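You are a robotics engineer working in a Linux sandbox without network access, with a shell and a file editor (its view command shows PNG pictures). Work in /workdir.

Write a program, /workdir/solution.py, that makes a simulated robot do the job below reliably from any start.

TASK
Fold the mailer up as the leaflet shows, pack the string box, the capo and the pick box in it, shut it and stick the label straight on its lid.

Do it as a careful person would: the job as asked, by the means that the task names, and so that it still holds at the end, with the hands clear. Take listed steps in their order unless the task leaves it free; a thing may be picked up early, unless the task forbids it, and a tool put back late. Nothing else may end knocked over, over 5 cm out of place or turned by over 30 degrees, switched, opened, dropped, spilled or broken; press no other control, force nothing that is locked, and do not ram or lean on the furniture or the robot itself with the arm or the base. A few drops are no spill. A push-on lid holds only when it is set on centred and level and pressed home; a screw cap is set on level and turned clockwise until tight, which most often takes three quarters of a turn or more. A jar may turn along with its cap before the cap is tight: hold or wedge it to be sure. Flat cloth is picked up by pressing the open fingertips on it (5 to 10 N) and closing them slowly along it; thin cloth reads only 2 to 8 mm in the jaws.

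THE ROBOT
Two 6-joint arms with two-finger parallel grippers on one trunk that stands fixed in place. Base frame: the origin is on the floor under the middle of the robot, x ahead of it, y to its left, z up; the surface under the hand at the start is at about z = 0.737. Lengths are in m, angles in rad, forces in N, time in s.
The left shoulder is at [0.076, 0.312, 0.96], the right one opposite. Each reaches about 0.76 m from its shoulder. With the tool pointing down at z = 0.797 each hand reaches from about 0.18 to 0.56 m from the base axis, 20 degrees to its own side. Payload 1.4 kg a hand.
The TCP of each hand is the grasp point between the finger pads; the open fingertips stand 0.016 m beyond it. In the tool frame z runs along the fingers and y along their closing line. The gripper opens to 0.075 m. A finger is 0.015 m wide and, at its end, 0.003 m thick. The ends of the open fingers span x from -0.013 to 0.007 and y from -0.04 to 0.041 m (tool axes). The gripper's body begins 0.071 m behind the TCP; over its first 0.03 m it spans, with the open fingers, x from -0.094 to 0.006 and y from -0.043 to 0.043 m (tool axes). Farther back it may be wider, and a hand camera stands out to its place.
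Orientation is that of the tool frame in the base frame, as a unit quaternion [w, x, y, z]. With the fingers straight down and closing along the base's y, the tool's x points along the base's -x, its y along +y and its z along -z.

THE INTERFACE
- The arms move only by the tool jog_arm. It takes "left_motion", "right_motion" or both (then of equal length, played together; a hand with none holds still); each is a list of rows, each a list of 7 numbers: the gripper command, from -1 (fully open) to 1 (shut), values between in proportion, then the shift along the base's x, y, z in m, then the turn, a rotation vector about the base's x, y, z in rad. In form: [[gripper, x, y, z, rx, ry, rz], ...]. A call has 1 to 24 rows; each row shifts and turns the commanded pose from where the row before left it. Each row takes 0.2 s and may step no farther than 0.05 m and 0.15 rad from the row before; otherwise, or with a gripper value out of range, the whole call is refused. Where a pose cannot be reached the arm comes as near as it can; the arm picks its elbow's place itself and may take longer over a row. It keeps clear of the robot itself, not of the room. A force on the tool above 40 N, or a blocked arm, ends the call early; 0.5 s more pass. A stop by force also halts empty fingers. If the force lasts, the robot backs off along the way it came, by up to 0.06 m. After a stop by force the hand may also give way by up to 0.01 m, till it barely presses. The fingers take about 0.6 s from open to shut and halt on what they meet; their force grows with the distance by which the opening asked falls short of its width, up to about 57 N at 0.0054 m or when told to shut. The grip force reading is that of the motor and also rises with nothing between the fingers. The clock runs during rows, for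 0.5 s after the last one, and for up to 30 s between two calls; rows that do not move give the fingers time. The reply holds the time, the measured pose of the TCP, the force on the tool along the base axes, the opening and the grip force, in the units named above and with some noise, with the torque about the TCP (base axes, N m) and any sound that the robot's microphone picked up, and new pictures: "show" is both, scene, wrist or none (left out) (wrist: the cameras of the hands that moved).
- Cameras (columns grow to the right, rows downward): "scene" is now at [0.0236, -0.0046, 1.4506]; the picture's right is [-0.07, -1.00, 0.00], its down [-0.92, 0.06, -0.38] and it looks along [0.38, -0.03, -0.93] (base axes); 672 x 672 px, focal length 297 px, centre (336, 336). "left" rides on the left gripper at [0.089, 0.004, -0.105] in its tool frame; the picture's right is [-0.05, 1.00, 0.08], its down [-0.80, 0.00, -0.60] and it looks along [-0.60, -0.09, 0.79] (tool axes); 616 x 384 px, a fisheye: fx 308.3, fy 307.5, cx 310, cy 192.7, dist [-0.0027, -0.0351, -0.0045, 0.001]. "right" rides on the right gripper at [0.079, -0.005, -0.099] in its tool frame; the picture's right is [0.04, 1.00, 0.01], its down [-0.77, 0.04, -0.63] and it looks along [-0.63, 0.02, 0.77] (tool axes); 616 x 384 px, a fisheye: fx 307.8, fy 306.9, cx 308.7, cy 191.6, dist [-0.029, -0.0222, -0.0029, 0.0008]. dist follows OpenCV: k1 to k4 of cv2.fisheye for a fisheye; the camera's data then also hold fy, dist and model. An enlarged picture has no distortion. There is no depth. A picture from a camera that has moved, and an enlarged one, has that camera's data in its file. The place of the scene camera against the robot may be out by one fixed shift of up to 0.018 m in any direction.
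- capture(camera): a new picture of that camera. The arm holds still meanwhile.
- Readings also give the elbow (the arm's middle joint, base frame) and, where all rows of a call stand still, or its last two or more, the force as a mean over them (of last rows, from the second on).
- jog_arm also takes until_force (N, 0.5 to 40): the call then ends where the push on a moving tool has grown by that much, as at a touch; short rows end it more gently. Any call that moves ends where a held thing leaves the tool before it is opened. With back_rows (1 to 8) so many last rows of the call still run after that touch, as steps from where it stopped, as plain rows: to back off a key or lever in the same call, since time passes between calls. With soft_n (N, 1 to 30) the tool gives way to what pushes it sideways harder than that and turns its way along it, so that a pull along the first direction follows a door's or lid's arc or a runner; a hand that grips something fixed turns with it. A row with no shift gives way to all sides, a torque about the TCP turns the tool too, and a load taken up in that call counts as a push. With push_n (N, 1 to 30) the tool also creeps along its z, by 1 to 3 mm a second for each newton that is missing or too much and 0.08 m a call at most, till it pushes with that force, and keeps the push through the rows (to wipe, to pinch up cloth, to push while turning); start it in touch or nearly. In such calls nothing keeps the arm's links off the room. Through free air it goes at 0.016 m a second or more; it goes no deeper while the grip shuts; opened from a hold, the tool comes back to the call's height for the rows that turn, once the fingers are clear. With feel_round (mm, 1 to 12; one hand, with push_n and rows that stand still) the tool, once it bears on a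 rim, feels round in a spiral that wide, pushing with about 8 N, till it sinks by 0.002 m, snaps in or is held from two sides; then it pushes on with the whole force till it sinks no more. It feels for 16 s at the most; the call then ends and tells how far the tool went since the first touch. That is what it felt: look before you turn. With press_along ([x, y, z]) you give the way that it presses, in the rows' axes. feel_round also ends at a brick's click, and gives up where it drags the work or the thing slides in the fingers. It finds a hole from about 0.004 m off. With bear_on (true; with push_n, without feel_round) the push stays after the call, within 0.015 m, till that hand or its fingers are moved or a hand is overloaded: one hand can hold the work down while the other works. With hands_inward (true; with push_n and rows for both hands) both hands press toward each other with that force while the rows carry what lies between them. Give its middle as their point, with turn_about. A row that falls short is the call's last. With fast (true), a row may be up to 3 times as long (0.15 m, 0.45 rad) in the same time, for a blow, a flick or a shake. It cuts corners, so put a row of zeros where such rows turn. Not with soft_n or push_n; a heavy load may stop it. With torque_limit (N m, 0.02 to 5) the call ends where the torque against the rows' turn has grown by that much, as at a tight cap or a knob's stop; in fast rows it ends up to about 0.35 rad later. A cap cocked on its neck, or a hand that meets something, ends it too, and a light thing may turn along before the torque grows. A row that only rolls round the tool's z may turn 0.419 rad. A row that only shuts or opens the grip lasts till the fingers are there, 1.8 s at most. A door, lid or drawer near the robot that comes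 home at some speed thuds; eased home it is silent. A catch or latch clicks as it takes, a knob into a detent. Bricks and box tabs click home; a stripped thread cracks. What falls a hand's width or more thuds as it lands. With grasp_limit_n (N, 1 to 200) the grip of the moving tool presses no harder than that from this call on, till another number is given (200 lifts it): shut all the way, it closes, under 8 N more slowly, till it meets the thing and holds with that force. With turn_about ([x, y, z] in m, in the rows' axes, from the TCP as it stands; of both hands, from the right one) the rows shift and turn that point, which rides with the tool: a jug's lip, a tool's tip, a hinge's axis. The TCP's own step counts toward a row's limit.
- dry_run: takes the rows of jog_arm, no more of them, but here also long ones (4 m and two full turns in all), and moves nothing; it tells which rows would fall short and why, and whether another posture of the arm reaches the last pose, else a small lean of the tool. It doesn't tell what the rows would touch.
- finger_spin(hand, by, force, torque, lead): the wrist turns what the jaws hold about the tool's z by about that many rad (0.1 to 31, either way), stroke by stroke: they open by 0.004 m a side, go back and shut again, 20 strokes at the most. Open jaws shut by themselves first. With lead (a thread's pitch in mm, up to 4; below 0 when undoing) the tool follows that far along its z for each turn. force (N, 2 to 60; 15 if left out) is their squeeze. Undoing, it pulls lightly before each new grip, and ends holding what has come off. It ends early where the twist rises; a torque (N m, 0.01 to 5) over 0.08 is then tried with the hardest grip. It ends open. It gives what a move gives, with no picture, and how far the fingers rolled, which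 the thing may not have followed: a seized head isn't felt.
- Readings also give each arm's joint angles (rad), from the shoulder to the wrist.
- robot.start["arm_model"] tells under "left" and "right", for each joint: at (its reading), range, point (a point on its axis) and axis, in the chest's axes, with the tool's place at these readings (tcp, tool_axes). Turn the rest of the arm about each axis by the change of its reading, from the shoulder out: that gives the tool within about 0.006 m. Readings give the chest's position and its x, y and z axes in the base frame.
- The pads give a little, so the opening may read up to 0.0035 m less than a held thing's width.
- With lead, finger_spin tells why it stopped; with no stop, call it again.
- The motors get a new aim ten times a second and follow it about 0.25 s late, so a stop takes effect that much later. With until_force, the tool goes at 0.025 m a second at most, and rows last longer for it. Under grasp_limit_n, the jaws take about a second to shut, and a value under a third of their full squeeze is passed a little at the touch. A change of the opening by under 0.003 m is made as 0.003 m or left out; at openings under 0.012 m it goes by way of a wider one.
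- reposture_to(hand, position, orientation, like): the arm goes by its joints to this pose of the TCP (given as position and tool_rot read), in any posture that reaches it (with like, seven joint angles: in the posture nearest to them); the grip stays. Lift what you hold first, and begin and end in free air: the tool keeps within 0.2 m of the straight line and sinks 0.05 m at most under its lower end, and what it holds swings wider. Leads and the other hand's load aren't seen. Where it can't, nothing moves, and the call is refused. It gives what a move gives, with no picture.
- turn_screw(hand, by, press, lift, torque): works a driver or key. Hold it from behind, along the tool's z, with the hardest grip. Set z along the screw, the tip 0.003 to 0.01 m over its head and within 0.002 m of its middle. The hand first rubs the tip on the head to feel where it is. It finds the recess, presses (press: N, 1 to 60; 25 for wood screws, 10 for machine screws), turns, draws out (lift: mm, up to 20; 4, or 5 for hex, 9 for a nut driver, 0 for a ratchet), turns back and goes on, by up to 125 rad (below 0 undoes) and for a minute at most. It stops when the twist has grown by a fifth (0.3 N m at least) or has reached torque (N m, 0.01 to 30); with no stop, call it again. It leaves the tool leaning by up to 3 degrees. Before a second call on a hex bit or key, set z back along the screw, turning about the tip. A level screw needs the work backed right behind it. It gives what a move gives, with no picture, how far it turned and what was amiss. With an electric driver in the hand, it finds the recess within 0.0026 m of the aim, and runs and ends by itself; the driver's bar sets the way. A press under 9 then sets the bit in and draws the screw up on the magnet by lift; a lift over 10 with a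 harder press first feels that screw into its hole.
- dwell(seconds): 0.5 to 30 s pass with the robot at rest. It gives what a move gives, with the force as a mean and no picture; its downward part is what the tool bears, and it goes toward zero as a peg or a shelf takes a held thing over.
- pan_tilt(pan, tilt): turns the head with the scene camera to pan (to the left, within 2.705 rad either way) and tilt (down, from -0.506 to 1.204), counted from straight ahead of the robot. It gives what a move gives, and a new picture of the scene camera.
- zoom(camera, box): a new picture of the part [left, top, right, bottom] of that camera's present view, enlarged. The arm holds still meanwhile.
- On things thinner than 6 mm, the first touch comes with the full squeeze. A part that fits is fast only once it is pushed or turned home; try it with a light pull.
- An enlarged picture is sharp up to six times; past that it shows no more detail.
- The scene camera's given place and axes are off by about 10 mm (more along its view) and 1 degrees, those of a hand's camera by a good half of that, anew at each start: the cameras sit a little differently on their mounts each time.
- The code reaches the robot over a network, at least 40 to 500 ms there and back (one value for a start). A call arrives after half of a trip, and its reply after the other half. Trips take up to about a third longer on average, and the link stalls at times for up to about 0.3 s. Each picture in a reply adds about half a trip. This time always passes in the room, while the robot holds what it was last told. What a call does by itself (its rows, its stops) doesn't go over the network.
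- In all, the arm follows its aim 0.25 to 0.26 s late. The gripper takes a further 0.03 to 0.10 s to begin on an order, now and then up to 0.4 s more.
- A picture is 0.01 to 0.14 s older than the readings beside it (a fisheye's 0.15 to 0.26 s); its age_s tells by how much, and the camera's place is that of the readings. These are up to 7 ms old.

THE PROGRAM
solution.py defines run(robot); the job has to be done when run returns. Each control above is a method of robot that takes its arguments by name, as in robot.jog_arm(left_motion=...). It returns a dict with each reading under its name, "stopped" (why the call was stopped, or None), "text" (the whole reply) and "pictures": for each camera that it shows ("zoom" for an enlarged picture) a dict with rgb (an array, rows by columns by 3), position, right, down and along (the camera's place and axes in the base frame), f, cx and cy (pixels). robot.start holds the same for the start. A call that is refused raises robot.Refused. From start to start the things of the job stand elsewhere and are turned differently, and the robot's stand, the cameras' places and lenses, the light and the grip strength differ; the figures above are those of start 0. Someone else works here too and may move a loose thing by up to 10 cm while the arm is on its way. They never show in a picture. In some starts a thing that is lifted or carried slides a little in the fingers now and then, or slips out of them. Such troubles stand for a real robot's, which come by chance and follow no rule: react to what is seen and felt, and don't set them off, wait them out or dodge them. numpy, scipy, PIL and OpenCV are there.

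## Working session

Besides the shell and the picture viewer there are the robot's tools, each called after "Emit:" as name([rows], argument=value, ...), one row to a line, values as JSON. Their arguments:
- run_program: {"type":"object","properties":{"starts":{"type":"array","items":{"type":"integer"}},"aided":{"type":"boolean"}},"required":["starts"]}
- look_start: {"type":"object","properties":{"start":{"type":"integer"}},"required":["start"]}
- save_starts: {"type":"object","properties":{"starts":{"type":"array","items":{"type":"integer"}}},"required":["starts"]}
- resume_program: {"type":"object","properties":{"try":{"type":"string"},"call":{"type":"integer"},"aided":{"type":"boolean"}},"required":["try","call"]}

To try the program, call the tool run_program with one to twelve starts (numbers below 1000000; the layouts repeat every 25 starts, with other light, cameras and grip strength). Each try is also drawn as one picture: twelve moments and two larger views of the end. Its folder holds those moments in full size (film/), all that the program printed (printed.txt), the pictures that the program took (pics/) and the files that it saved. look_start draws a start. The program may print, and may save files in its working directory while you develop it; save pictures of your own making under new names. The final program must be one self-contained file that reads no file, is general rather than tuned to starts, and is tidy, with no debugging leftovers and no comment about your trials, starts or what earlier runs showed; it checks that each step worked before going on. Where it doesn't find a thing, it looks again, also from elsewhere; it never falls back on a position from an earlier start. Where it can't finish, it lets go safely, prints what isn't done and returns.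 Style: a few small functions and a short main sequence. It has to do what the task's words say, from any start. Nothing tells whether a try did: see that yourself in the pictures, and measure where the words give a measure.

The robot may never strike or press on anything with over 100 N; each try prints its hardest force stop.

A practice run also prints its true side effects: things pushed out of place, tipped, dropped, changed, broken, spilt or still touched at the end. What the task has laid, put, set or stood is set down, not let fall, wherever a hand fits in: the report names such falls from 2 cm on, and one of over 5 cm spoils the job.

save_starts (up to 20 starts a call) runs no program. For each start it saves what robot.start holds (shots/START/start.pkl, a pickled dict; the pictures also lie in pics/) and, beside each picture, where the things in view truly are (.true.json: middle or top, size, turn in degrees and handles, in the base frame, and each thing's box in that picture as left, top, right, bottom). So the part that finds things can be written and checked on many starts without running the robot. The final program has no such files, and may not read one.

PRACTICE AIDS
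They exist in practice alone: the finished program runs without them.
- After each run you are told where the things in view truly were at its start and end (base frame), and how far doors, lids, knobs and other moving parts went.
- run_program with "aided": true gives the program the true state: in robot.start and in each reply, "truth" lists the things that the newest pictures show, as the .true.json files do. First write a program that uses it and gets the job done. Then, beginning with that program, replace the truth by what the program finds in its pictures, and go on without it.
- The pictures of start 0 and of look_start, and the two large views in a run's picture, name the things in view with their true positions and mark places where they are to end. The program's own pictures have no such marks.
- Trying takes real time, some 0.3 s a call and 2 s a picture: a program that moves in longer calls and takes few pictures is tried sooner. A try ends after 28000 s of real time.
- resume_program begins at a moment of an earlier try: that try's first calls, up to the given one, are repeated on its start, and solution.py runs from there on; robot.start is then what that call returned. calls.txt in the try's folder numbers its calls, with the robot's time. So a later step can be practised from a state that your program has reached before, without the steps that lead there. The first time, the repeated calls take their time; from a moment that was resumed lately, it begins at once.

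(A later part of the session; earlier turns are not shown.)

View /tmp/a.png

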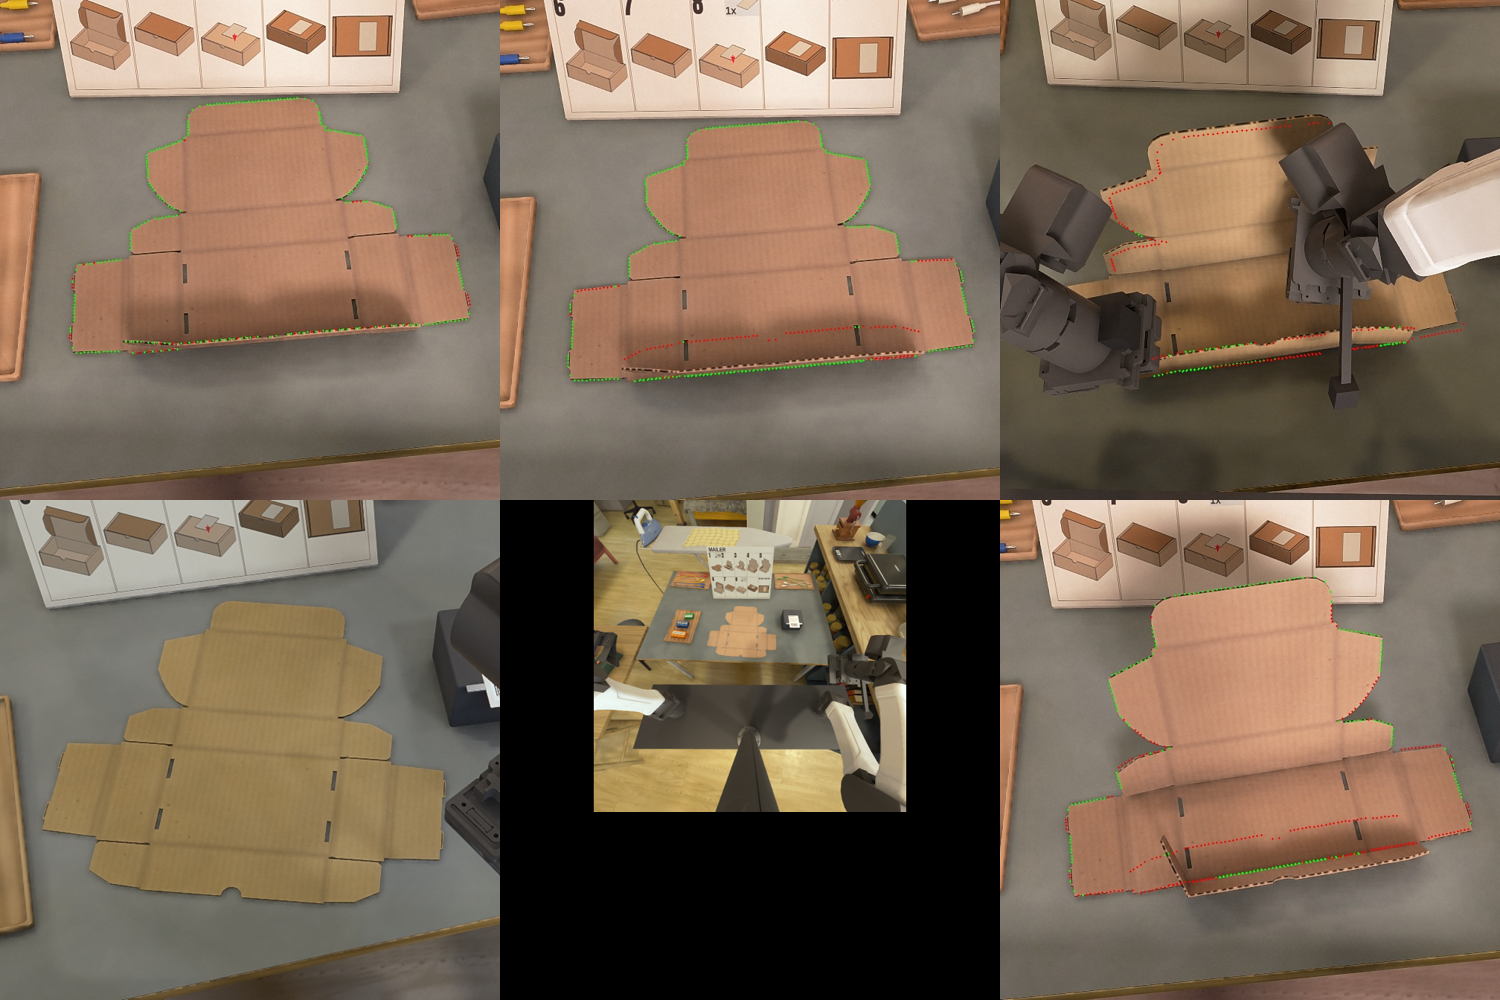

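```bash
cd /workdir; ls; wc -l src/*.py dev/*.py; cat src/a_geo.py src/b_model.py src/c_arm.py
```

```text
allmock
data
dev
ed.py
m.py
mk.py
mo
mont.py
old
pics
runs
shots
solution.py
src
start0
    73 src/a_geo.py
    81 src/b_model.py
   151 src/c_arm.py
   308 src/d_world.py
   275 src/e_rig.py
   186 src/f_find.py
   243 src/g_hold.py
   173 src/h_walls.py
   126 src/i_sides.py
    62 src/j_pack.py
   121 src/k_lid.py
    70 src/l_label.py
    35 src/m_main.py
     1 dev/all.py
    95 dev/base.py
   171 dev/dbg.py
    19 dev/fr.py
    10 dev/lib.py
    39 dev/mock.py
    16 dev/off.py
    16 dev/probe.py
    15 dev/reach.py
    15 dev/rect.py
    12 dev/tips.py
    20 dev/top.py
    60 dev/vis.py
  2393 total
import re
from functools import partial
from itertools import product
from typing import NamedTuple

import cv2
import numpy as np
from scipy.ndimage import map_coordinates
from scipy.spatial import cKDTree
from scipy.spatial.transform import Rotation

A = np.array
rad = np.radians
HANDS = LEFT, RIGHT = "left", "right"
SIDE = {LEFT: -1, RIGHT: 1}
OTHER = {LEFT: RIGHT, RIGHT: LEFT}
UP, LEVEL = A([0.0, 0.0, 1.0]), A([1.0, 1.0, 0.0])


class Trouble(Exception):
    """A step cannot be done or did not work."""


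class Doubt(Trouble):
    """A thing may have been moved; nothing has been tried yet."""


# ---------------------------------------------------------------- geometry

def unit(v):
    v = A(v, float)
    return v / np.linalg.norm(v, axis=-1, keepdims=True)


def short(value, wanted, scale):
    """A cost for falling short of what is wanted."""
    return (np.maximum(wanted - value, 0) / scale) ** 2


def rot(v):
    """Matrix of a rotation vector, or matrices of many."""
    v = A(v, float)
    return cv2.Rodrigues(v)[0] if v.ndim == 1 else Rotation.from_rotvec(v.reshape(-1, 3)).as_matrix().reshape(*v.shape, 3)


def rotvec(R):
    return cv2.Rodrigues(R)[0].ravel()


def motion(a, b):
    """The rigid motion (R, t) from one place (x, y, yaw) on the table to another."""
    R = rot(UP * (b - a))
    return R, (b - R @ a) * LEVEL


def frame(z, x=None, y=None):
    """Tool axes with the fingers along z and x (or else y) as near as may be to the way given."""
    z = unit(z)
    x = np.cross(y, z) if x is None else A(x, float)
    x = unit(x - z * (x @ z))
    return np.stack([x, np.cross(z, x), z], 1)


DOWN = frame([0, 0, -1], x=[-1, 0, 0])


def leaning(toward, tilt, roll):
    """Tool axes for a hand whose body leans by tilt toward a level direction, its camera rolled away from the robot."""
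    return rot(np.cross(UP, unit(toward)) * rad(tilt)) @ rot(UP * rad(roll)) @ DOWN


LEANS = [(tilt, leaning([np.cos(toward), np.sin(toward), 0], tilt, roll)) for tilt in (0, 15, 30, 43, 55)
         for toward in rad(np.arange(0, 360 if tilt else 1, 30)) for roll in range(-120, 121, 30)]
# ---------------------------------------------------------------- the mailer's cut pattern
# Mailer frame: origin under the middle of its floor, u to the right, v toward the lid, in mm.

CARD = 2.8


def mirrored(half):
    return half + [(-u, v) for u, v in half[::-1]]


def cut_pattern():
    """For each panel: its parent, a point of the crease between them, the crease's axis, its outline."""
    panels = {
        "floor": (None, (0, 0), (1, 0), mirrored([(98.4, -61.4), (98.4, 61.4)])),
        "front": ("floor", (0, -61.4), (-1, 0),
                  mirrored([(0, -106.5), (7, -109.4), (10.5, -116.4), (95, -116.4), (95, -61.4)])),
        "back": ("floor", (0, 61.4), (1, 0), mirrored([(95, 61.4), (95, 116.5)])),
        "lid": ("back", (0, 116.5), (1, 0), mirrored([(87, 116.5), (87, 236)])),
        "tuck": ("lid", (0, 236), (1, 0), mirrored([(82.4, 236), (82.4, 262), (80, 273), (72, 281.3), (61, 284)])),
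    }
    ear = [(95, 64), (149.5, 64), (152.2, 67), (152.2, 98.5), (128, 111.7), (95, 114.4)]
    wing = [(87, 118), (99, 122.5), (111.5, 133.5), (123.5, 151), (132.8, 170), (132.8, 212.8), (87, 228.6)]
    inner = [(213, 20), (216.2, 22), (216.2, 42.5), (213, 44.5), (213, 55.6), (160, 58.5)]
    for k, s in (("R", 1), ("L", -1)):
        for name, parent, u0, outline in (
                ("fear", "front", 95, [(u, -v) for u, v in ear[::-1]]),
                ("bear", "back", 95, ear),
                ("outer", "floor", 98.4, [(98.4, -62), (153.4, -62), (153.4, 62), (98.4, 62)]),
                ("top", "outer" + k, 153.4, [(153.4, -58.7), (160, -58.5), (160, 58.5), (153.4, 58.7)]),
                ("inner", "top" + k, 160, [(u, -v) for u, v in inner[::-1]] + inner),
                ("wing", "lid", 87, wing)):
            panels[name + k] = (parent, (s * u0, 0), (0, -s), [(s * u, v) for u, v in outline][::s])
    return panels


PANELS = cut_pattern()
CREASES = list(PANELS)[1:]
SLOTS = [[(a * u, b * v) for u, v in ((89.6, 19), (89.6, 45), (94, 45), (94, 19))][::a * b]
         for a in (1, -1) for b in (1, -1)]


def flat(points):
    """Points of the pattern as they lie in the unfolded card's middle plane (m)."""
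    return np.c_[A(points, float), np.full(len(points), CARD / 2)] / 1000


def fold(angles, R0=np.eye(3), t0=np.zeros(3)):
    """The rigid motion (R, t) of every panel for these crease angles."""
    out = {"floor": (R0, t0)}
    for name, angle in zip(CREASES, angles):
        parent, (u, v), (a, b), _ = PANELS[name]
        R, t = out[parent]
        r, c = rot([a * angle, b * angle, 0]), A([u, v, CARD / 2]) / 1000
        out[name] = (R @ r, t + R @ (c - r @ c))
    return out


def edge_samples(step=4):
    """Points along the pattern's edges: panel number, place, direction, and whether it is a crease or a slit."""
    outlines = [A(p[3], np.float32) for p in PANELS.values()]
    rows = []
    for k, poly in enumerate(outlines + [A(s, np.float32) for s in SLOTS]):
        for a, b in zip(poly, np.roll(poly, -1, 0)):
            length = np.linalg.norm(b - a)
            if length < 7:
                continue
            d, n = (b - a) / length, max(1, int((length - 4) / step))
            for s in 2 + (length - 4) * (np.arange(n) + 0.5) / n:
                p, slot = a + d * s, k >= len(outlines)
                near = [not slot and any(cv2.pointPolygonTest(o, (float(p[0] + d[1] * w), float(p[1] - d[0] * w)), False) >= 0
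                                         for o in outlines) for w in (0.3, 4)]
                rows.append((0 if slot else k, *p, *d, near[0], near[1] and not near[0]))
    rows = A(rows)
    return rows[:, 0].astype(int), flat(rows[:, 1:3]), np.c_[rows[:, 3:5], 0 * rows[:, 0]], rows[:, 5] > 0, rows[:, 6] > 0


EDGE_PANEL, EDGE_POINT, EDGE_WAY, EDGE_CREASE, EDGE_SLIT = edge_samples()
PANEL_POINTS = {name: np.r_[EDGE_POINT[EDGE_PANEL == k][::2],
                            flat(panel[3] + [(u, v) for u in range(-210, 211, 10) for v in range(-110, 290, 10)
                                             if cv2.pointPolygonTest(A(panel[3], np.float32), (u, v), False) > 0])]
                for k, (name, panel) in enumerate(PANELS.items())}
# ---------------------------------------------------------------- arms and cameras

JOINTS = [0, 1, 3, 4, 5, 6]
TIP = A([-0.002, 0.0, 0.016])          # between the fingertips, from the TCP in tool axes
STIFFNESS = A([70, 70, 70, 11, 11, 11])    # of the joints, N m per rad
SAG = rad([0, 0.05, 0.08, 0.55, 0.5, 0])   # how far the joints give, per N m
# Balls that cover a hand: x, y, z from the fingertips and radius (mm). The first two are the fingertips.
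FINGER_BALLS = [(x, s * y, z, r) for x, y, z, r in (
    (0, 1, -4, 4), (1, 3, -17, 5), (-13, 3, -18, 5), (-1, 6, -34, 8), (-17, 6, -34, 7), (-31, 6, -36, 7),
    (-5, 10, -57, 12), (-28, 10, -57, 12), (-51, 10, -59, 12)) for s in (1, -1)]
HAND_BALLS = A(FINGER_BALLS + [(x, y, -94, 22) for x in (-11, -42, -73) for y in (-27, 27)] + [
    (-42, 0, -135, 34), (-42, 0, -180, 34), (91, 0, -130, 26), (40, 0, -138, 10)]) / 1000
BALL_SPREAD = np.sign(HAND_BALLS[:, 1]) * np.r_[np.full(len(FINGER_BALLS), 0.5), np.full(10, 0.22)]
RADII = np.r_[HAND_BALLS[:, 3], np.full(9, 0.038), 0.045, 0.045]


class Arm:
    """Kinematics of one arm, for one pose or many. Its poses are those of the point between the fingertips."""

    UPRIGHT = A([0, 0, 0, 0, np.pi / 2, 0])

    def __init__(self, start, hand):
        m, chest = start["arm_model"][hand], A(start["chest position"])
        self.at, self.range = A(m["at"])[JOINTS], A(m["range"])[JOINTS]
        self.points, self.axes = A(m["point"])[JOINTS] + chest, unit(A(m["axis"])[JOINTS])
        self.R = Rotation.from_matrix(A(m["tool_axes"]).T).as_matrix()
        self.p = A(m["tcp"]) + chest + self.R @ TIP
        self.p, self.R, self.points, self.axes = self.forward(self.UPRIGHT)
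        self.at = self.UPRIGHT

    def forward(self, q):
        """Tip, tool axes, and a point and the axis of every joint."""
        turns = rot(self.axes * (q - self.at)[..., None])
        R, t, points, axes = np.eye(3) + 0 * turns[..., 0, :, :], np.zeros(3), [], []
        for j, (c, a) in enumerate(zip(self.points, self.axes)):
            points.append(R @ c + t)
            axes.append(R @ a)
            R = R @ turns[..., j, :, :]
            t = points[-1] - R @ c
        return R @ self.p + t, R @ self.R, np.stack(points, -2), np.stack(axes, -2)

    def inverse(self, p, R):
        """Joint angles for a pose, whether or not the joints can turn that far."""
        base, shoulder, elbow, pitch = self.points[:4]
        centre = A([*self.points[5, :2], self.points[4, 2]])
        x, y, z = np.moveaxis(p - R @ (self.p - centre) - base, -1, 0)
        swing = np.arctan2(y, x)
        M = rot(-swing[..., None] * UP) @ R
        dip = np.arctan2(M[..., 0, 2], M[..., 2, 2]) % (2 * np.pi)
        upper, fore, wrist, foot = (complex(d[2], d[0]) for d in (elbow - shoulder, pitch - elbow, centre - pitch, shoulder - base))
        span = z + 1j * np.hypot(x, y) - foot - wrist * np.exp(1j * dip)
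        bend = np.arccos(np.clip((np.abs(span) ** 2 - abs(upper) ** 2 - abs(fore) ** 2) / (2 * abs(upper * fore)), -1, 1))
        bend = np.where(bend > 0.15, bend - np.angle(fore / upper), 0)
        lift = np.angle(span / (upper + fore * np.exp(1j * bend)))
        turns = [swing, lift, bend, dip - lift - bend, -np.arcsin(np.clip(M[..., 1, 2], -1, 1)), np.arctan2(M[..., 1, 0], M[..., 1, 1])]
        return self.UPRIGHT + np.stack(turns, -1) * np.sign(self.axes.sum(1))

    def slack(self, q):
        """How far the joints are from the ends of their ranges."""
        return np.minimum(q - self.range[:, 0], self.range[:, 1] - q).min(-1)

    def balls(self, q, gap):
        """Centres of the balls that cover the hand and the arm."""
        p, R, points, _ = self.forward(q)
        hand = HAND_BALLS[:, :3] + np.multiply.outer(gap, BALL_SPREAD)[..., None] * [0, 1, 0]
        links = [np.linspace(points[..., j, :], points[..., j + 1, :], n, axis=-2)[..., 1:, :] for j, n in ((1, 5), (2, 7))]
        return np.concatenate([p[..., None, :] + hand @ np.swapaxes(R, -1, -2), *links, points[..., 4:5, :]], -2)

    def give(self, q, force):
        """How much farther the joints must be sent for the fingertips to press with this force."""
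        p, _, points, axes = self.forward(q)
        return (np.cross(axes, p[..., None, :] - points) * force[..., None, :]).sum(-1) / STIFFNESS

    def sag(self, q):
        """How far the arm's own weight bends each joint."""
        p, R, points, axes = self.forward(q)
        centres = np.r_[(points[1:5] + points[2:6]) / 2, [p + R @ [-0.04, 0, -0.115]]]
        weights = np.outer([1.47, 0.98, 0.46, 0.4, 0.75], -9.81 * UP)
        return SAG * [axes[j] @ np.cross(centres - points[j], weights)[max(j - 1, 0):].sum(0) for j in range(6)]


def distance_apart(way, others):
    """The least distance between one arm's balls along a way and the other arm's along each of several ways.
    Ways of equal length are gone together, otherwise the shorter one first."""
    use, m, n = np.r_[0, 1, 12, 13, 16:len(RADII)], len(way), others.shape[1]
    steps = np.arange(m if m == n else m + n - 1)
    a = way[..., use, :].astype(np.float32)[np.clip(steps - (n - 1) * (n < m), 0, m - 1)]
    b = others[..., use, :].astype(np.float32)[:, np.clip(steps - (m - 1) * (m < n), 0, n - 1)]
    square = (b ** 2).sum(-1)[..., None] + (a ** 2).sum(-1)[..., None, :] - b @ (2 * a.swapaxes(-1, -2))
    return (np.sqrt(np.abs(square)) - np.add.outer(RADII[use], RADII[use]).astype(np.float32)).min((1, 2, 3, 4))


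class Camera:
    """A picture with its lens and its place."""

    def __init__(self, picture):
        self.rgb = picture["rgb"]
        self.p = A(picture["position"], float)
        self.R = Rotation.from_matrix(A([picture[k] for k in ("right", "down", "along")]).T).as_matrix()
        self.f = A([picture["f"], picture.get("fy", picture["f"])])
        self.centre = A([picture["cx"], picture["cy"]]) - 0.5
        self.lens = [*picture["dist"][::-1], 1] if picture.get("dist") is not None else None

    def project(self, X):
        d = (X - self.p) @ self.R
        if self.lens is None:
            return self.centre + self.f * d[..., :2] / np.maximum(d[..., 2:], 1e-3)
        r = np.linalg.norm(d[..., :2], axis=-1, keepdims=True) + 1e-12
        angle = np.minimum(np.arctan2(r, d[..., 2:]), 1.4)
        return self.centre + self.f * d[..., :2] / r * angle * np.polyval(self.lens, angle ** 2)

    def ray(self, uv):
        xy = (A(uv, float) - self.centre) / self.f
        if self.lens is None:
            return unit(np.concatenate([xy, np.ones_like(xy[..., :1])], -1)) @ self.R.T
        angle = r = np.linalg.norm(xy, axis=-1, keepdims=True) + 1e-12
        for _ in range(8):
            angle = r / np.polyval(self.lens, angle ** 2)
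        return np.concatenate([xy / r * np.sin(angle), np.cos(angle)], -1) @ self.R.T

    def on_level(self, uv, z):
        """Where the rays of these pixels meet the height z."""
        d = self.ray(uv)
        return self.p + d * (z - self.p[2]) / d[..., 2:]

    def sees(self, uv, border=4):
        inside = ((uv > border) & (uv < A(self.rgb.shape[1::-1]) - 1 - border)).all(-1)
        return inside if self.lens is None else inside & (np.linalg.norm((uv - self.centre) / self.f, axis=-1) < 0.93)


def sample(image, uv):
    return map_coordinates(image, [uv[..., 1], uv[..., 0]], order=1, mode="nearest")


def brownness(rgb):
    smooth = cv2.GaussianBlur(rgb.astype(np.float32), (0, 0), 0.7) + 8
    return np.log(smooth[..., 0] / smooth[..., 2])


def whiteness(rgb):
    return np.log(cv2.GaussianBlur(rgb.astype(np.float32), (0, 0), 0.5).min(2) + 8)


def flutes(rgb):
    """The small dark spots that the card's flutes show on its cut faces."""
    light = np.log(cv2.GaussianBlur(rgb.astype(np.float32).mean(2), (0, 0), 0.7) + 8)
    return cv2.GaussianBlur(cv2.morphologyEx(light, cv2.MORPH_BLACKHAT, disc(7)), (0, 0), 1.5)


def disc(width):
    return cv2.getStructuringElement(cv2.MORPH_ELLIPSE, (int(width) | 1,) * 2)
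```

```bash
cd /workdir; cat src/d_world.py
```

```text
# ---------------------------------------------------------------- what the pictures tell

def hand_blocks(gap):
    """Corners of the convex blocks that make up a hand, from the point between the fingertips (m)."""
    def block(*slices):
        return A([(x, y, z) for z, xs, ys in slices for x in xs for y in ys]) / 1000
    g = gap * 500
    return [block((0, (-6, 7), (s * g, s * (g + 2.5))), (-20, (-21, 7), (s * g, s * (g + 6))),
                  (-72, (-80, 7), (s * g, s * (g + 26))), (-87, (-90, 7), (s * g, s * (g + 26)))) for s in (1, -1)] + [
        block((-85, (-93, 9), (-max(45, g + 28), max(45, g + 28))), (-112, (-93, 9), (-45, 45))),
        block((-112, (-75, -9), (-33, 33)), (-215, (-75, -9), (-33, 33))),
        block((-140, (-12, -10), (-7, 7)), (-152, (-12, -10), (-7, 7)), (-120, (85, 87), (-7, 7)), (-135, (95, 97), (-7, 7))),
        block((-108, (70, 112), (-22, 22)), (-152, (70, 112), (-22, 22)))]


HAND_CORNERS, CORNER_SPREAD = (np.concatenate(hand_blocks(gap))[np.r_[8:16, 24:64]] for gap in (0, 0.075))
CORNER_SPREAD = (CORNER_SPREAD - HAND_CORNERS) / 0.075
WIDE = 16, 10, 6, 4, 2.5, 2         # how far an edge is sought in each round of a fit, in pixels


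class Outline(NamedTuple):
    """Edge samples in a picture: number, pixel, outward normal, offset from the card's middle plane, and whether a cut face shows."""
    k: np.ndarray
    uv: np.ndarray
    n: np.ndarray
    lift: np.ndarray
    cut: np.ndarray


class World:
    """A running estimate, with its covariance, of the arms' and cameras' errors and of the mailer's state."""

    OFFSET = {"left": slice(0, 6), "right": slice(6, 12)}           # joint offsets
    PLAY = {"left": slice(12, 18), "right": slice(18, 24)}          # the joints' play in the newest picture
    MOUNT = {"left": slice(24, 30), "right": slice(30, 36), "scene": slice(36, 42)}
    BOX = slice(42, 48)                                             # x, y, z, two tilts, yaw
    PLACE = [42, 43, 47]                                            # x, y, yaw
    STAND = {"left": slice(48, 54), "right": slice(54, 60)}         # shift and turn of a whole arm
    FOLDS = slice(60, 60 + len(CREASES))
    HOME = {"left": A([0.4, 0.28, 0.8]), "right": A([0.4, -0.28, 0.8])}     # where the readings are truest

    def __init__(self, arms):
        self.arms = arms
        joints, mount, stand = rad([0.5, 0.5, 0.5, 2, 2, 2.2]), [0.004, 0.004, 0.008] + [0.007] * 3, [0.0025] * 3 + [0.005, 0.005, 0]
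        spread = np.r_[joints, joints, np.zeros(12), mount, mount, 0.012, 0.012, 0.018, [0.015] * 3, np.zeros(6), stand, stand, np.zeros(len(CREASES))]
        self.x, ties = np.zeros(len(spread)), np.eye(len(spread))
        for hand, arm in arms.items():
            q = arm.inverse(self.HOME[hand], DOWN)
            p, _, points, axes = arm.forward(q)
            lever = np.cross(axes, points - p).T
            ties[self.STAND[hand], self.OFFSET[hand]][:3] = lever
            self.x[self.STAND[hand]] = [*(lever @ arm.sag(q)), -0.0035 * SIDE[hand], -0.011, 0]
        self.P = ties * (spread ** 2 + 1e-12) @ ties.T

    def reset(self, index, value, spread):
        self.x[index] = value
        self.P[index, :] = self.P[:, index] = 0
        k = np.arange(len(self.x))[index]
        self.P[k, k] = np.square(spread) + 1e-12

    def loosen(self, shift=0.004, turn=2.0):
        """Allow for the mailer having slid on the table."""
        self.P[self.PLACE, self.PLACE] += A([shift, shift, rad(turn)]) ** 2

    def expect(self, spread, **degrees):
        for name, angle in degrees.items():
            self.reset(self.FOLDS.start + CREASES.index(name), rad(angle), rad(spread))

    def angle(self, name):
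        return float(np.degrees(self.x[self.FOLDS][CREASES.index(name)]))

    def box(self, x=None):
        b = (self.x if x is None else x)[self.BOX]
        return rot([0, 0, b[5]]) @ rot([b[3], b[4], 0]), b[:3].copy()

    def place(self):
        return self.x[self.PLACE]

    def panels(self, x=None):
        return fold((self.x if x is None else x)[self.FOLDS], *self.box(x))

    def card(self, without=(), **degrees):
        """Points all over the mailer, as it is and on the way to these crease angles."""
        now = self.x[self.FOLDS]
        later = [rad(degrees[name]) if name in degrees else angle for name, angle in zip(CREASES, now)]
        return np.concatenate([PANEL_POINTS[name] @ R.T + t for angles in np.linspace(now, later, 6 if degrees else 1)
                               for name, (R, t) in fold(angles, *self.box()).items() if name not in without])

    def true_pose(self, hand, q, p, R, x=None, bend=None):
        """Where something that rides on a hand truly is, given where the readings put it."""
        x = self.x if x is None else x
        arm = self.arms[hand]
        p0, R0 = arm.forward(q)[:2]
        p1, R1 = arm.forward(q + x[self.OFFSET[hand]] + x[self.PLAY[hand]] + (arm.sag(q) if bend is None else bend))[:2]
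        home, shift, turn = self.HOME[hand], x[self.STAND[hand]][:3], rot(x[self.STAND[hand]][3:])
        return home + shift + turn @ (p1 + R1 @ R0.T @ (p - p0) - home), turn @ R1 @ R0.T @ R

    def joints_for(self, hand, p, R, force):
        """The joint commands that bring the fingertips to true poses and make them press, but for the arm's weight."""
        home, shift, turn = self.HOME[hand], self.x[self.STAND[hand]][:3], rot(self.x[self.STAND[hand]][3:])
        q = self.arms[hand].inverse(home + (p - home - shift) @ turn, turn.T @ R)
        return q + self.arms[hand].give(q, force) - self.x[self.OFFSET[hand]]

    def aim(self, view, x=None):
        """Put a picture's camera where it truly was."""
        x = self.x if x is None else x
        p, R = view.told
        if view.name in HANDS:
            p, R = self.true_pose(view.name, view.q[view.name], p, R, x, view.bend)
        mount = x[self.MOUNT[view.name]]
        view.p, view.R = p + R @ mount[:3], R @ rot(mount[3:])
        return view

    def update(self, measure, active, weigh):
        """One step of an iterated Kalman filter; self.prior holds the belief before the measurement."""
        x0, P0 = self.prior
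        miss = measure(self.x)
        J = np.zeros((len(miss), len(x0)))
        for k in active:
            J[:, k] = (measure(self.x + 1e-5 * (np.arange(len(x0)) == k)) - miss) / 1e-5
        step = np.zeros(len(x0))
        for _ in range(5):
            Jw = J.T * weigh(miss + J @ step)
            P = np.linalg.solve(np.eye(len(x0)) + P0 @ Jw @ J, P0)
            step = x0 - self.x - P @ Jw @ (miss + J @ (x0 - self.x))
        self.x, self.P = self.x + step, (P + P.T) / 2
        return miss + J @ step

    def free(self, *slices):
        """The numbers in these parts of the state that are not known exactly."""
        k = np.concatenate([np.arange(len(self.x))[s] for s in slices])
        return k[np.diag(self.prior[1])[k] > 1e-10]

    def edges(self, x=None):
        """Points, directions and outward normals of the edge samples, and their panels' normals."""
        moves = list(self.panels(x).values())
        R, t = A([m[0] for m in moves])[EDGE_PANEL], A([m[1] for m in moves])[EDGE_PANEL]
        way = np.einsum("nij,nj->ni", R, EDGE_WAY)
        return np.einsum("nij,nj->ni", R, EDGE_POINT) + t, way, np.cross(way, R[:, :, 2]), R[:, :, 2]

    def card_along(self, origin, X):
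        """For the rays from origin through X: how far along (X is at 1) they first meet a panel."""
        best = np.full(len(X), np.inf)
        for name, (R, t) in self.panels().items():
            o, d = (origin - t) @ R, (X - origin) @ R
            s = (CARD / 2000 - o[2]) / np.where(np.abs(d[:, 2]) < 1e-9, 1e-9, d[:, 2])
            hit, poly = (o[:2] + s[:, None] * d[:, :2]) * 1000, A(PANELS[name][3], float)
            a, b = poly[None], np.roll(poly, -1, 0)[None]
            u, v = hit[:, :1], hit[:, 1:]
            crossed = ((a[..., 1] > v) != (b[..., 1] > v)) & (
                u < a[..., 0] + (v - a[..., 1]) * (b[..., 0] - a[..., 0]) / (b[..., 1] - a[..., 1] + 1e-9))
            best = np.where((crossed.sum(1) % 2 == 1) & (s > 0) & (s < best), s, best)
        return best

    def hand_mask(self, view):
        """The pixels of a picture that the hands and wrists may cover."""
        mask = np.zeros(view.rgb.shape[:2], np.uint8)
        for hand in HANDS:
            points = self.arms[hand].forward(view.q[hand] + self.x[self.OFFSET[hand]])[2] + self.x[self.STAND[hand]][:3]
            p, R = self.true_pose(hand, view.q[hand], *view.tools[hand])
            blocks = [p + b @ R.T for b in hand_blocks(view.gap[hand])[:3 if hand == view.name else None]]
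            if hand != view.name:
                cube = A([(x, y, z) for x in (-1, 1) for y in (-1, 1) for z in (-1, 1)]) * 0.036
                blocks += [np.r_[points[j] + cube, points[j + 1] + cube] for j in (2, 3, 4)]
            for b in blocks:
                if (((b - view.p) @ view.R[:, 2]) > 0.005).all():
                    uv = np.clip(view.project(b), -5000, 5000)
                    cv2.fillConvexPoly(mask, cv2.convexHull(uv.astype(np.int32)), 1)
        return cv2.dilate(mask, np.ones((7, 7), np.uint8))

    def outline_in(self, view):
        """The mailer's edge samples that a picture shows: those against the room and the cut faces that look at the camera."""
        X, way, out, normal = self.edges()
        uv = self.aim(view).project(X)
        along = unit(view.project(X + way * 1e-3) - uv + 1e-9)
        n = np.c_[along[:, 1], -along[:, 0]]
        n *= np.sign(((view.project(X + out * 1e-3) - uv) * n).sum(1) + 1e-9)[:, None]
        sight, reach = unit(view.p - X), np.linalg.norm(view.p - X, axis=1)
        facing, end_on = (normal * sight).sum(1), (out * sight).sum(1)
        cut = ~EDGE_CREASE & (end_on > 0.55) & (X[:, 2] > self.box()[1][2] + 0.007)
        lift = np.where(end_on > 0, -1 * EDGE_CREASE, 1) * np.sign(facing) * CARD / 2000
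        if view.hands is None:
            view.hands = self.hand_mask(view)
        k = np.flatnonzero(view.sees(uv) & (sample(view.hands, uv) == 0))
        beyond = view.p + view.ray(uv[k] + n[k] * 0.003 * view.f[0] / reach[k, None])
        k = k[cut[k] | (np.abs(facing[k]) > 0.12) & (self.card_along(view.p, beyond) == np.inf)]
        k = k[(1 - self.card_along(view.p, X[k] - out[k] * 1e-3 * ~cut[k, None])) * reach[k] < 0.004]
        return Outline(k, view.project(X[k] + normal[k] * lift[k, None]), n[k], lift[k, None], cut[k])

    def see(self, view, reaches=WIDE[1:], turn=0.0):
        """Fit the mailer's outline to a picture; tells whether most of it was found."""
        own = [self.MOUNT[view.name]]
        if view.name in HANDS:
            self.reset(self.PLAY[view.name], 0, rad([0.15, 0.08, 0.08, 0.2, 0.15, 0.3]))
            own += [self.OFFSET[view.name], self.STAND[view.name], self.PLAY[view.name]]
        self.prior = self.x.copy(), self.P.copy()
        active = self.free(*own, self.BOX, self.FOLDS)
        self.x[own[0]][3:] += turn
        for reach in reaches:
            k, uv, n, lift, cut = self.outline_in(view)
            s = np.arange(-reach, reach + 0.1, 0.25)
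            strength = view.edge_strength(uv + n * s[:, None, None], n, cut)
            best = strength.argmax(0)
            found = (strength.max(0) > 0.1) & (best > 0) & (best < len(s) - 1)
            target = uv + n * (s[best] - 0.2 * ~cut)[:, None]

            def measure(x):
                X, _, _, normal = self.edges(x)
                return ((self.aim(view, x).project(X[k] + normal[k] * lift) - target) * n).sum(1)[found]
            miss = self.update(measure, active, lambda r: 0.5 / (1 + (r / (reach / 3)) ** 2) ** 2)
        found[found] = np.abs(miss) < 1.3
        view.marks, view.share = (uv, found), found.sum() / max(len(k), 40)
        if view.share < 0.55:
            self.x, self.P = self.prior
        self.aim(view)
        return view.share >= 0.55

    def search_turn(self, view):
        """The turn of a camera that best lays the mailer's outline on the picture."""
        outline, options = self.outline_in(view), []
        shifts = np.stack(np.meshgrid(*[np.arange(-42, 43, 3)] * 2), -1).reshape(-1, 1, 2)
        for roll in rad(np.arange(-6, 7, 2)):
            score = view.match(view.project(view.p + view.ray(outline.uv) @ rot(view.R[:, 2] * roll)) + shifts, outline)
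            du, dv = shifts[score.argmax(), 0] / view.f
            options.append((score.max(), dv, -du, -roll))
        return A(max(options)[1:])

    def search_box(self, view, far, turn):
        """Move the mailer on the table to where its outline best fits a picture, leaving out the panels that may have swung."""
        outline, middle, options = self.outline_in(view), self.box()[1], []
        X, swung = self.edges()[0], self.x.copy()
        swung[self.FOLDS] += np.sqrt(np.diag(self.P))[self.FOLDS]
        sure = np.linalg.norm(self.edges(swung)[0] - X, axis=1)[outline.k] < 0.006
        outline = Outline(*(a[sure][::int(far / 0.02)] for a in outline))
        shifts = A([(x, y, 0) for x, y in product(np.arange(-far, far + 1e-6, 0.003), repeat=2)])
        for yaw in rad(np.arange(-turn, turn + 1, 1.5)):
            score = view.match(view.project((X[outline.k] - middle) @ rot(UP * yaw).T + middle + shifts[:, None]), outline)
            options.append((score.max(), *shifts[score.argmax()], 0, 0, yaw))
        self.x[self.BOX] += max(options)[1:]
        self.loosen()

    def search_folds(self, view, choices):
        """Of the angles to choose from for each crease, take those that best fit a picture."""
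        def fit(angles):
            self.expect(4, **dict(zip(choices, angles)))
            outline = self.outline_in(view)
            return view.match(outline.uv, outline)
        fit(max(product(*choices.values()), key=fit))

    def see_fingertips(self, views):
        """Tie a hand's camera to its open fingertips, from those pictures that show them against the card."""
        view = views[-1]
        p, R = view.tools[view.name]
        tips = A([p + R @ [0.0065, s * (view.gap[view.name] / 2 + 0.002), 0] for s in (-1, 1)])

        def predict(x):
            mount = x[self.MOUNT[view.name]]
            view.p, view.R = view.told[0] + view.told[1] @ mount[:3], view.told[1] @ rot(mount[3:])
            return view.project(tips)
        found = []
        for uv in predict(self.x):
            window = uv + A([(du, dv) for du in (-22, 0, 22) for dv in (-22, 0, 22)])
            clear = [v for v in views if (self.card_along(self.aim(v).p, v.p + v.ray(window)) < np.inf).all()]
            found.append(np.median([find_fingertip(v.rgb, uv) for v in clear], axis=0) if clear else [np.nan] * 2)
        found = A(found)
        use = ~np.isnan(found)
        self.prior = self.x.copy(), self.P.copy()
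        self.update(lambda x: (predict(x) - found)[use], self.free(self.MOUNT[view.name]), lambda r: 2 / (1 + (r / 8) ** 2))
        return use.all()


def find_fingertip(rgb, uv):
    """The top of the dark finger near uv, seen against card."""
    u, v = np.round(uv).astype(int) - 22
    crop = rgb[v:v + 52, u:u + 44].astype(np.float32)
    red = cv2.resize(cv2.GaussianBlur(crop[..., 0] * 1.5 - crop[..., 2], (0, 0), 0.6), None, fx=4, fy=4, interpolation=cv2.INTER_CUBIC)
    dark = red < (np.percentile(red[-40:], 10) + np.median(red[:40])) / 2
    _, labels, stats, _ = cv2.connectedComponentsWithStats(dark.astype(np.uint8))
    rows, cols = np.nonzero(labels == 1 + stats[1:, cv2.CC_STAT_AREA].argmax())
    return A([u + (cols[rows < rows.min() + 5].mean() + 0.5) / 4 - 0.5, v + rows.min() / 4 - 0.5])


class View(Camera):
    """A picture together with the robot's readings at that moment."""

    def __init__(self, picture, name, readings, arms):
        super().__init__(picture)
        self.name, self.told, self.hands, self.cues = name, (self.p, self.R), None, {}
        self.q = {h: A(readings[h + "_joint angles"])[JOINTS] for h in HANDS}
        self.gap = {h: readings[h + "_finger_gap"] for h in HANDS}
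        self.tools = {h: read_pose(readings, h) for h in HANDS}
        self.bend = arms[name].sag(self.q[name]) if name in HANDS else None

    def edge_strength(self, uv, n, cut, blur=1):
        """How much the picture looks like the card's edge at these pixels: dark flutes for a cut face, else a step from brown."""
        if blur not in self.cues:
            self.cues[blur] = [cv2.GaussianBlur(cue(self.rgb), (0, 0), 0.6 * blur - 0.5) for cue in (brownness, flutes)]
        brown, dark = self.cues[blur]
        return np.where(cut, sample(dark, uv) * (1.5 + blur / 2), sample(brown, uv - n * blur) - sample(brown, uv + n * blur))

    def match(self, uv, outline):
        return (np.clip(self.edge_strength(uv, outline.n, outline.cut, 4), 0, 0.35) - 0.1).sum(-1)


def read_pose(readings, hand):
    R = Rotation.from_quat(np.roll(readings[hand + "_tool_rot"], -1)).as_matrix()
    return A(readings[hand + "_position"]) + R @ TIP, R
```

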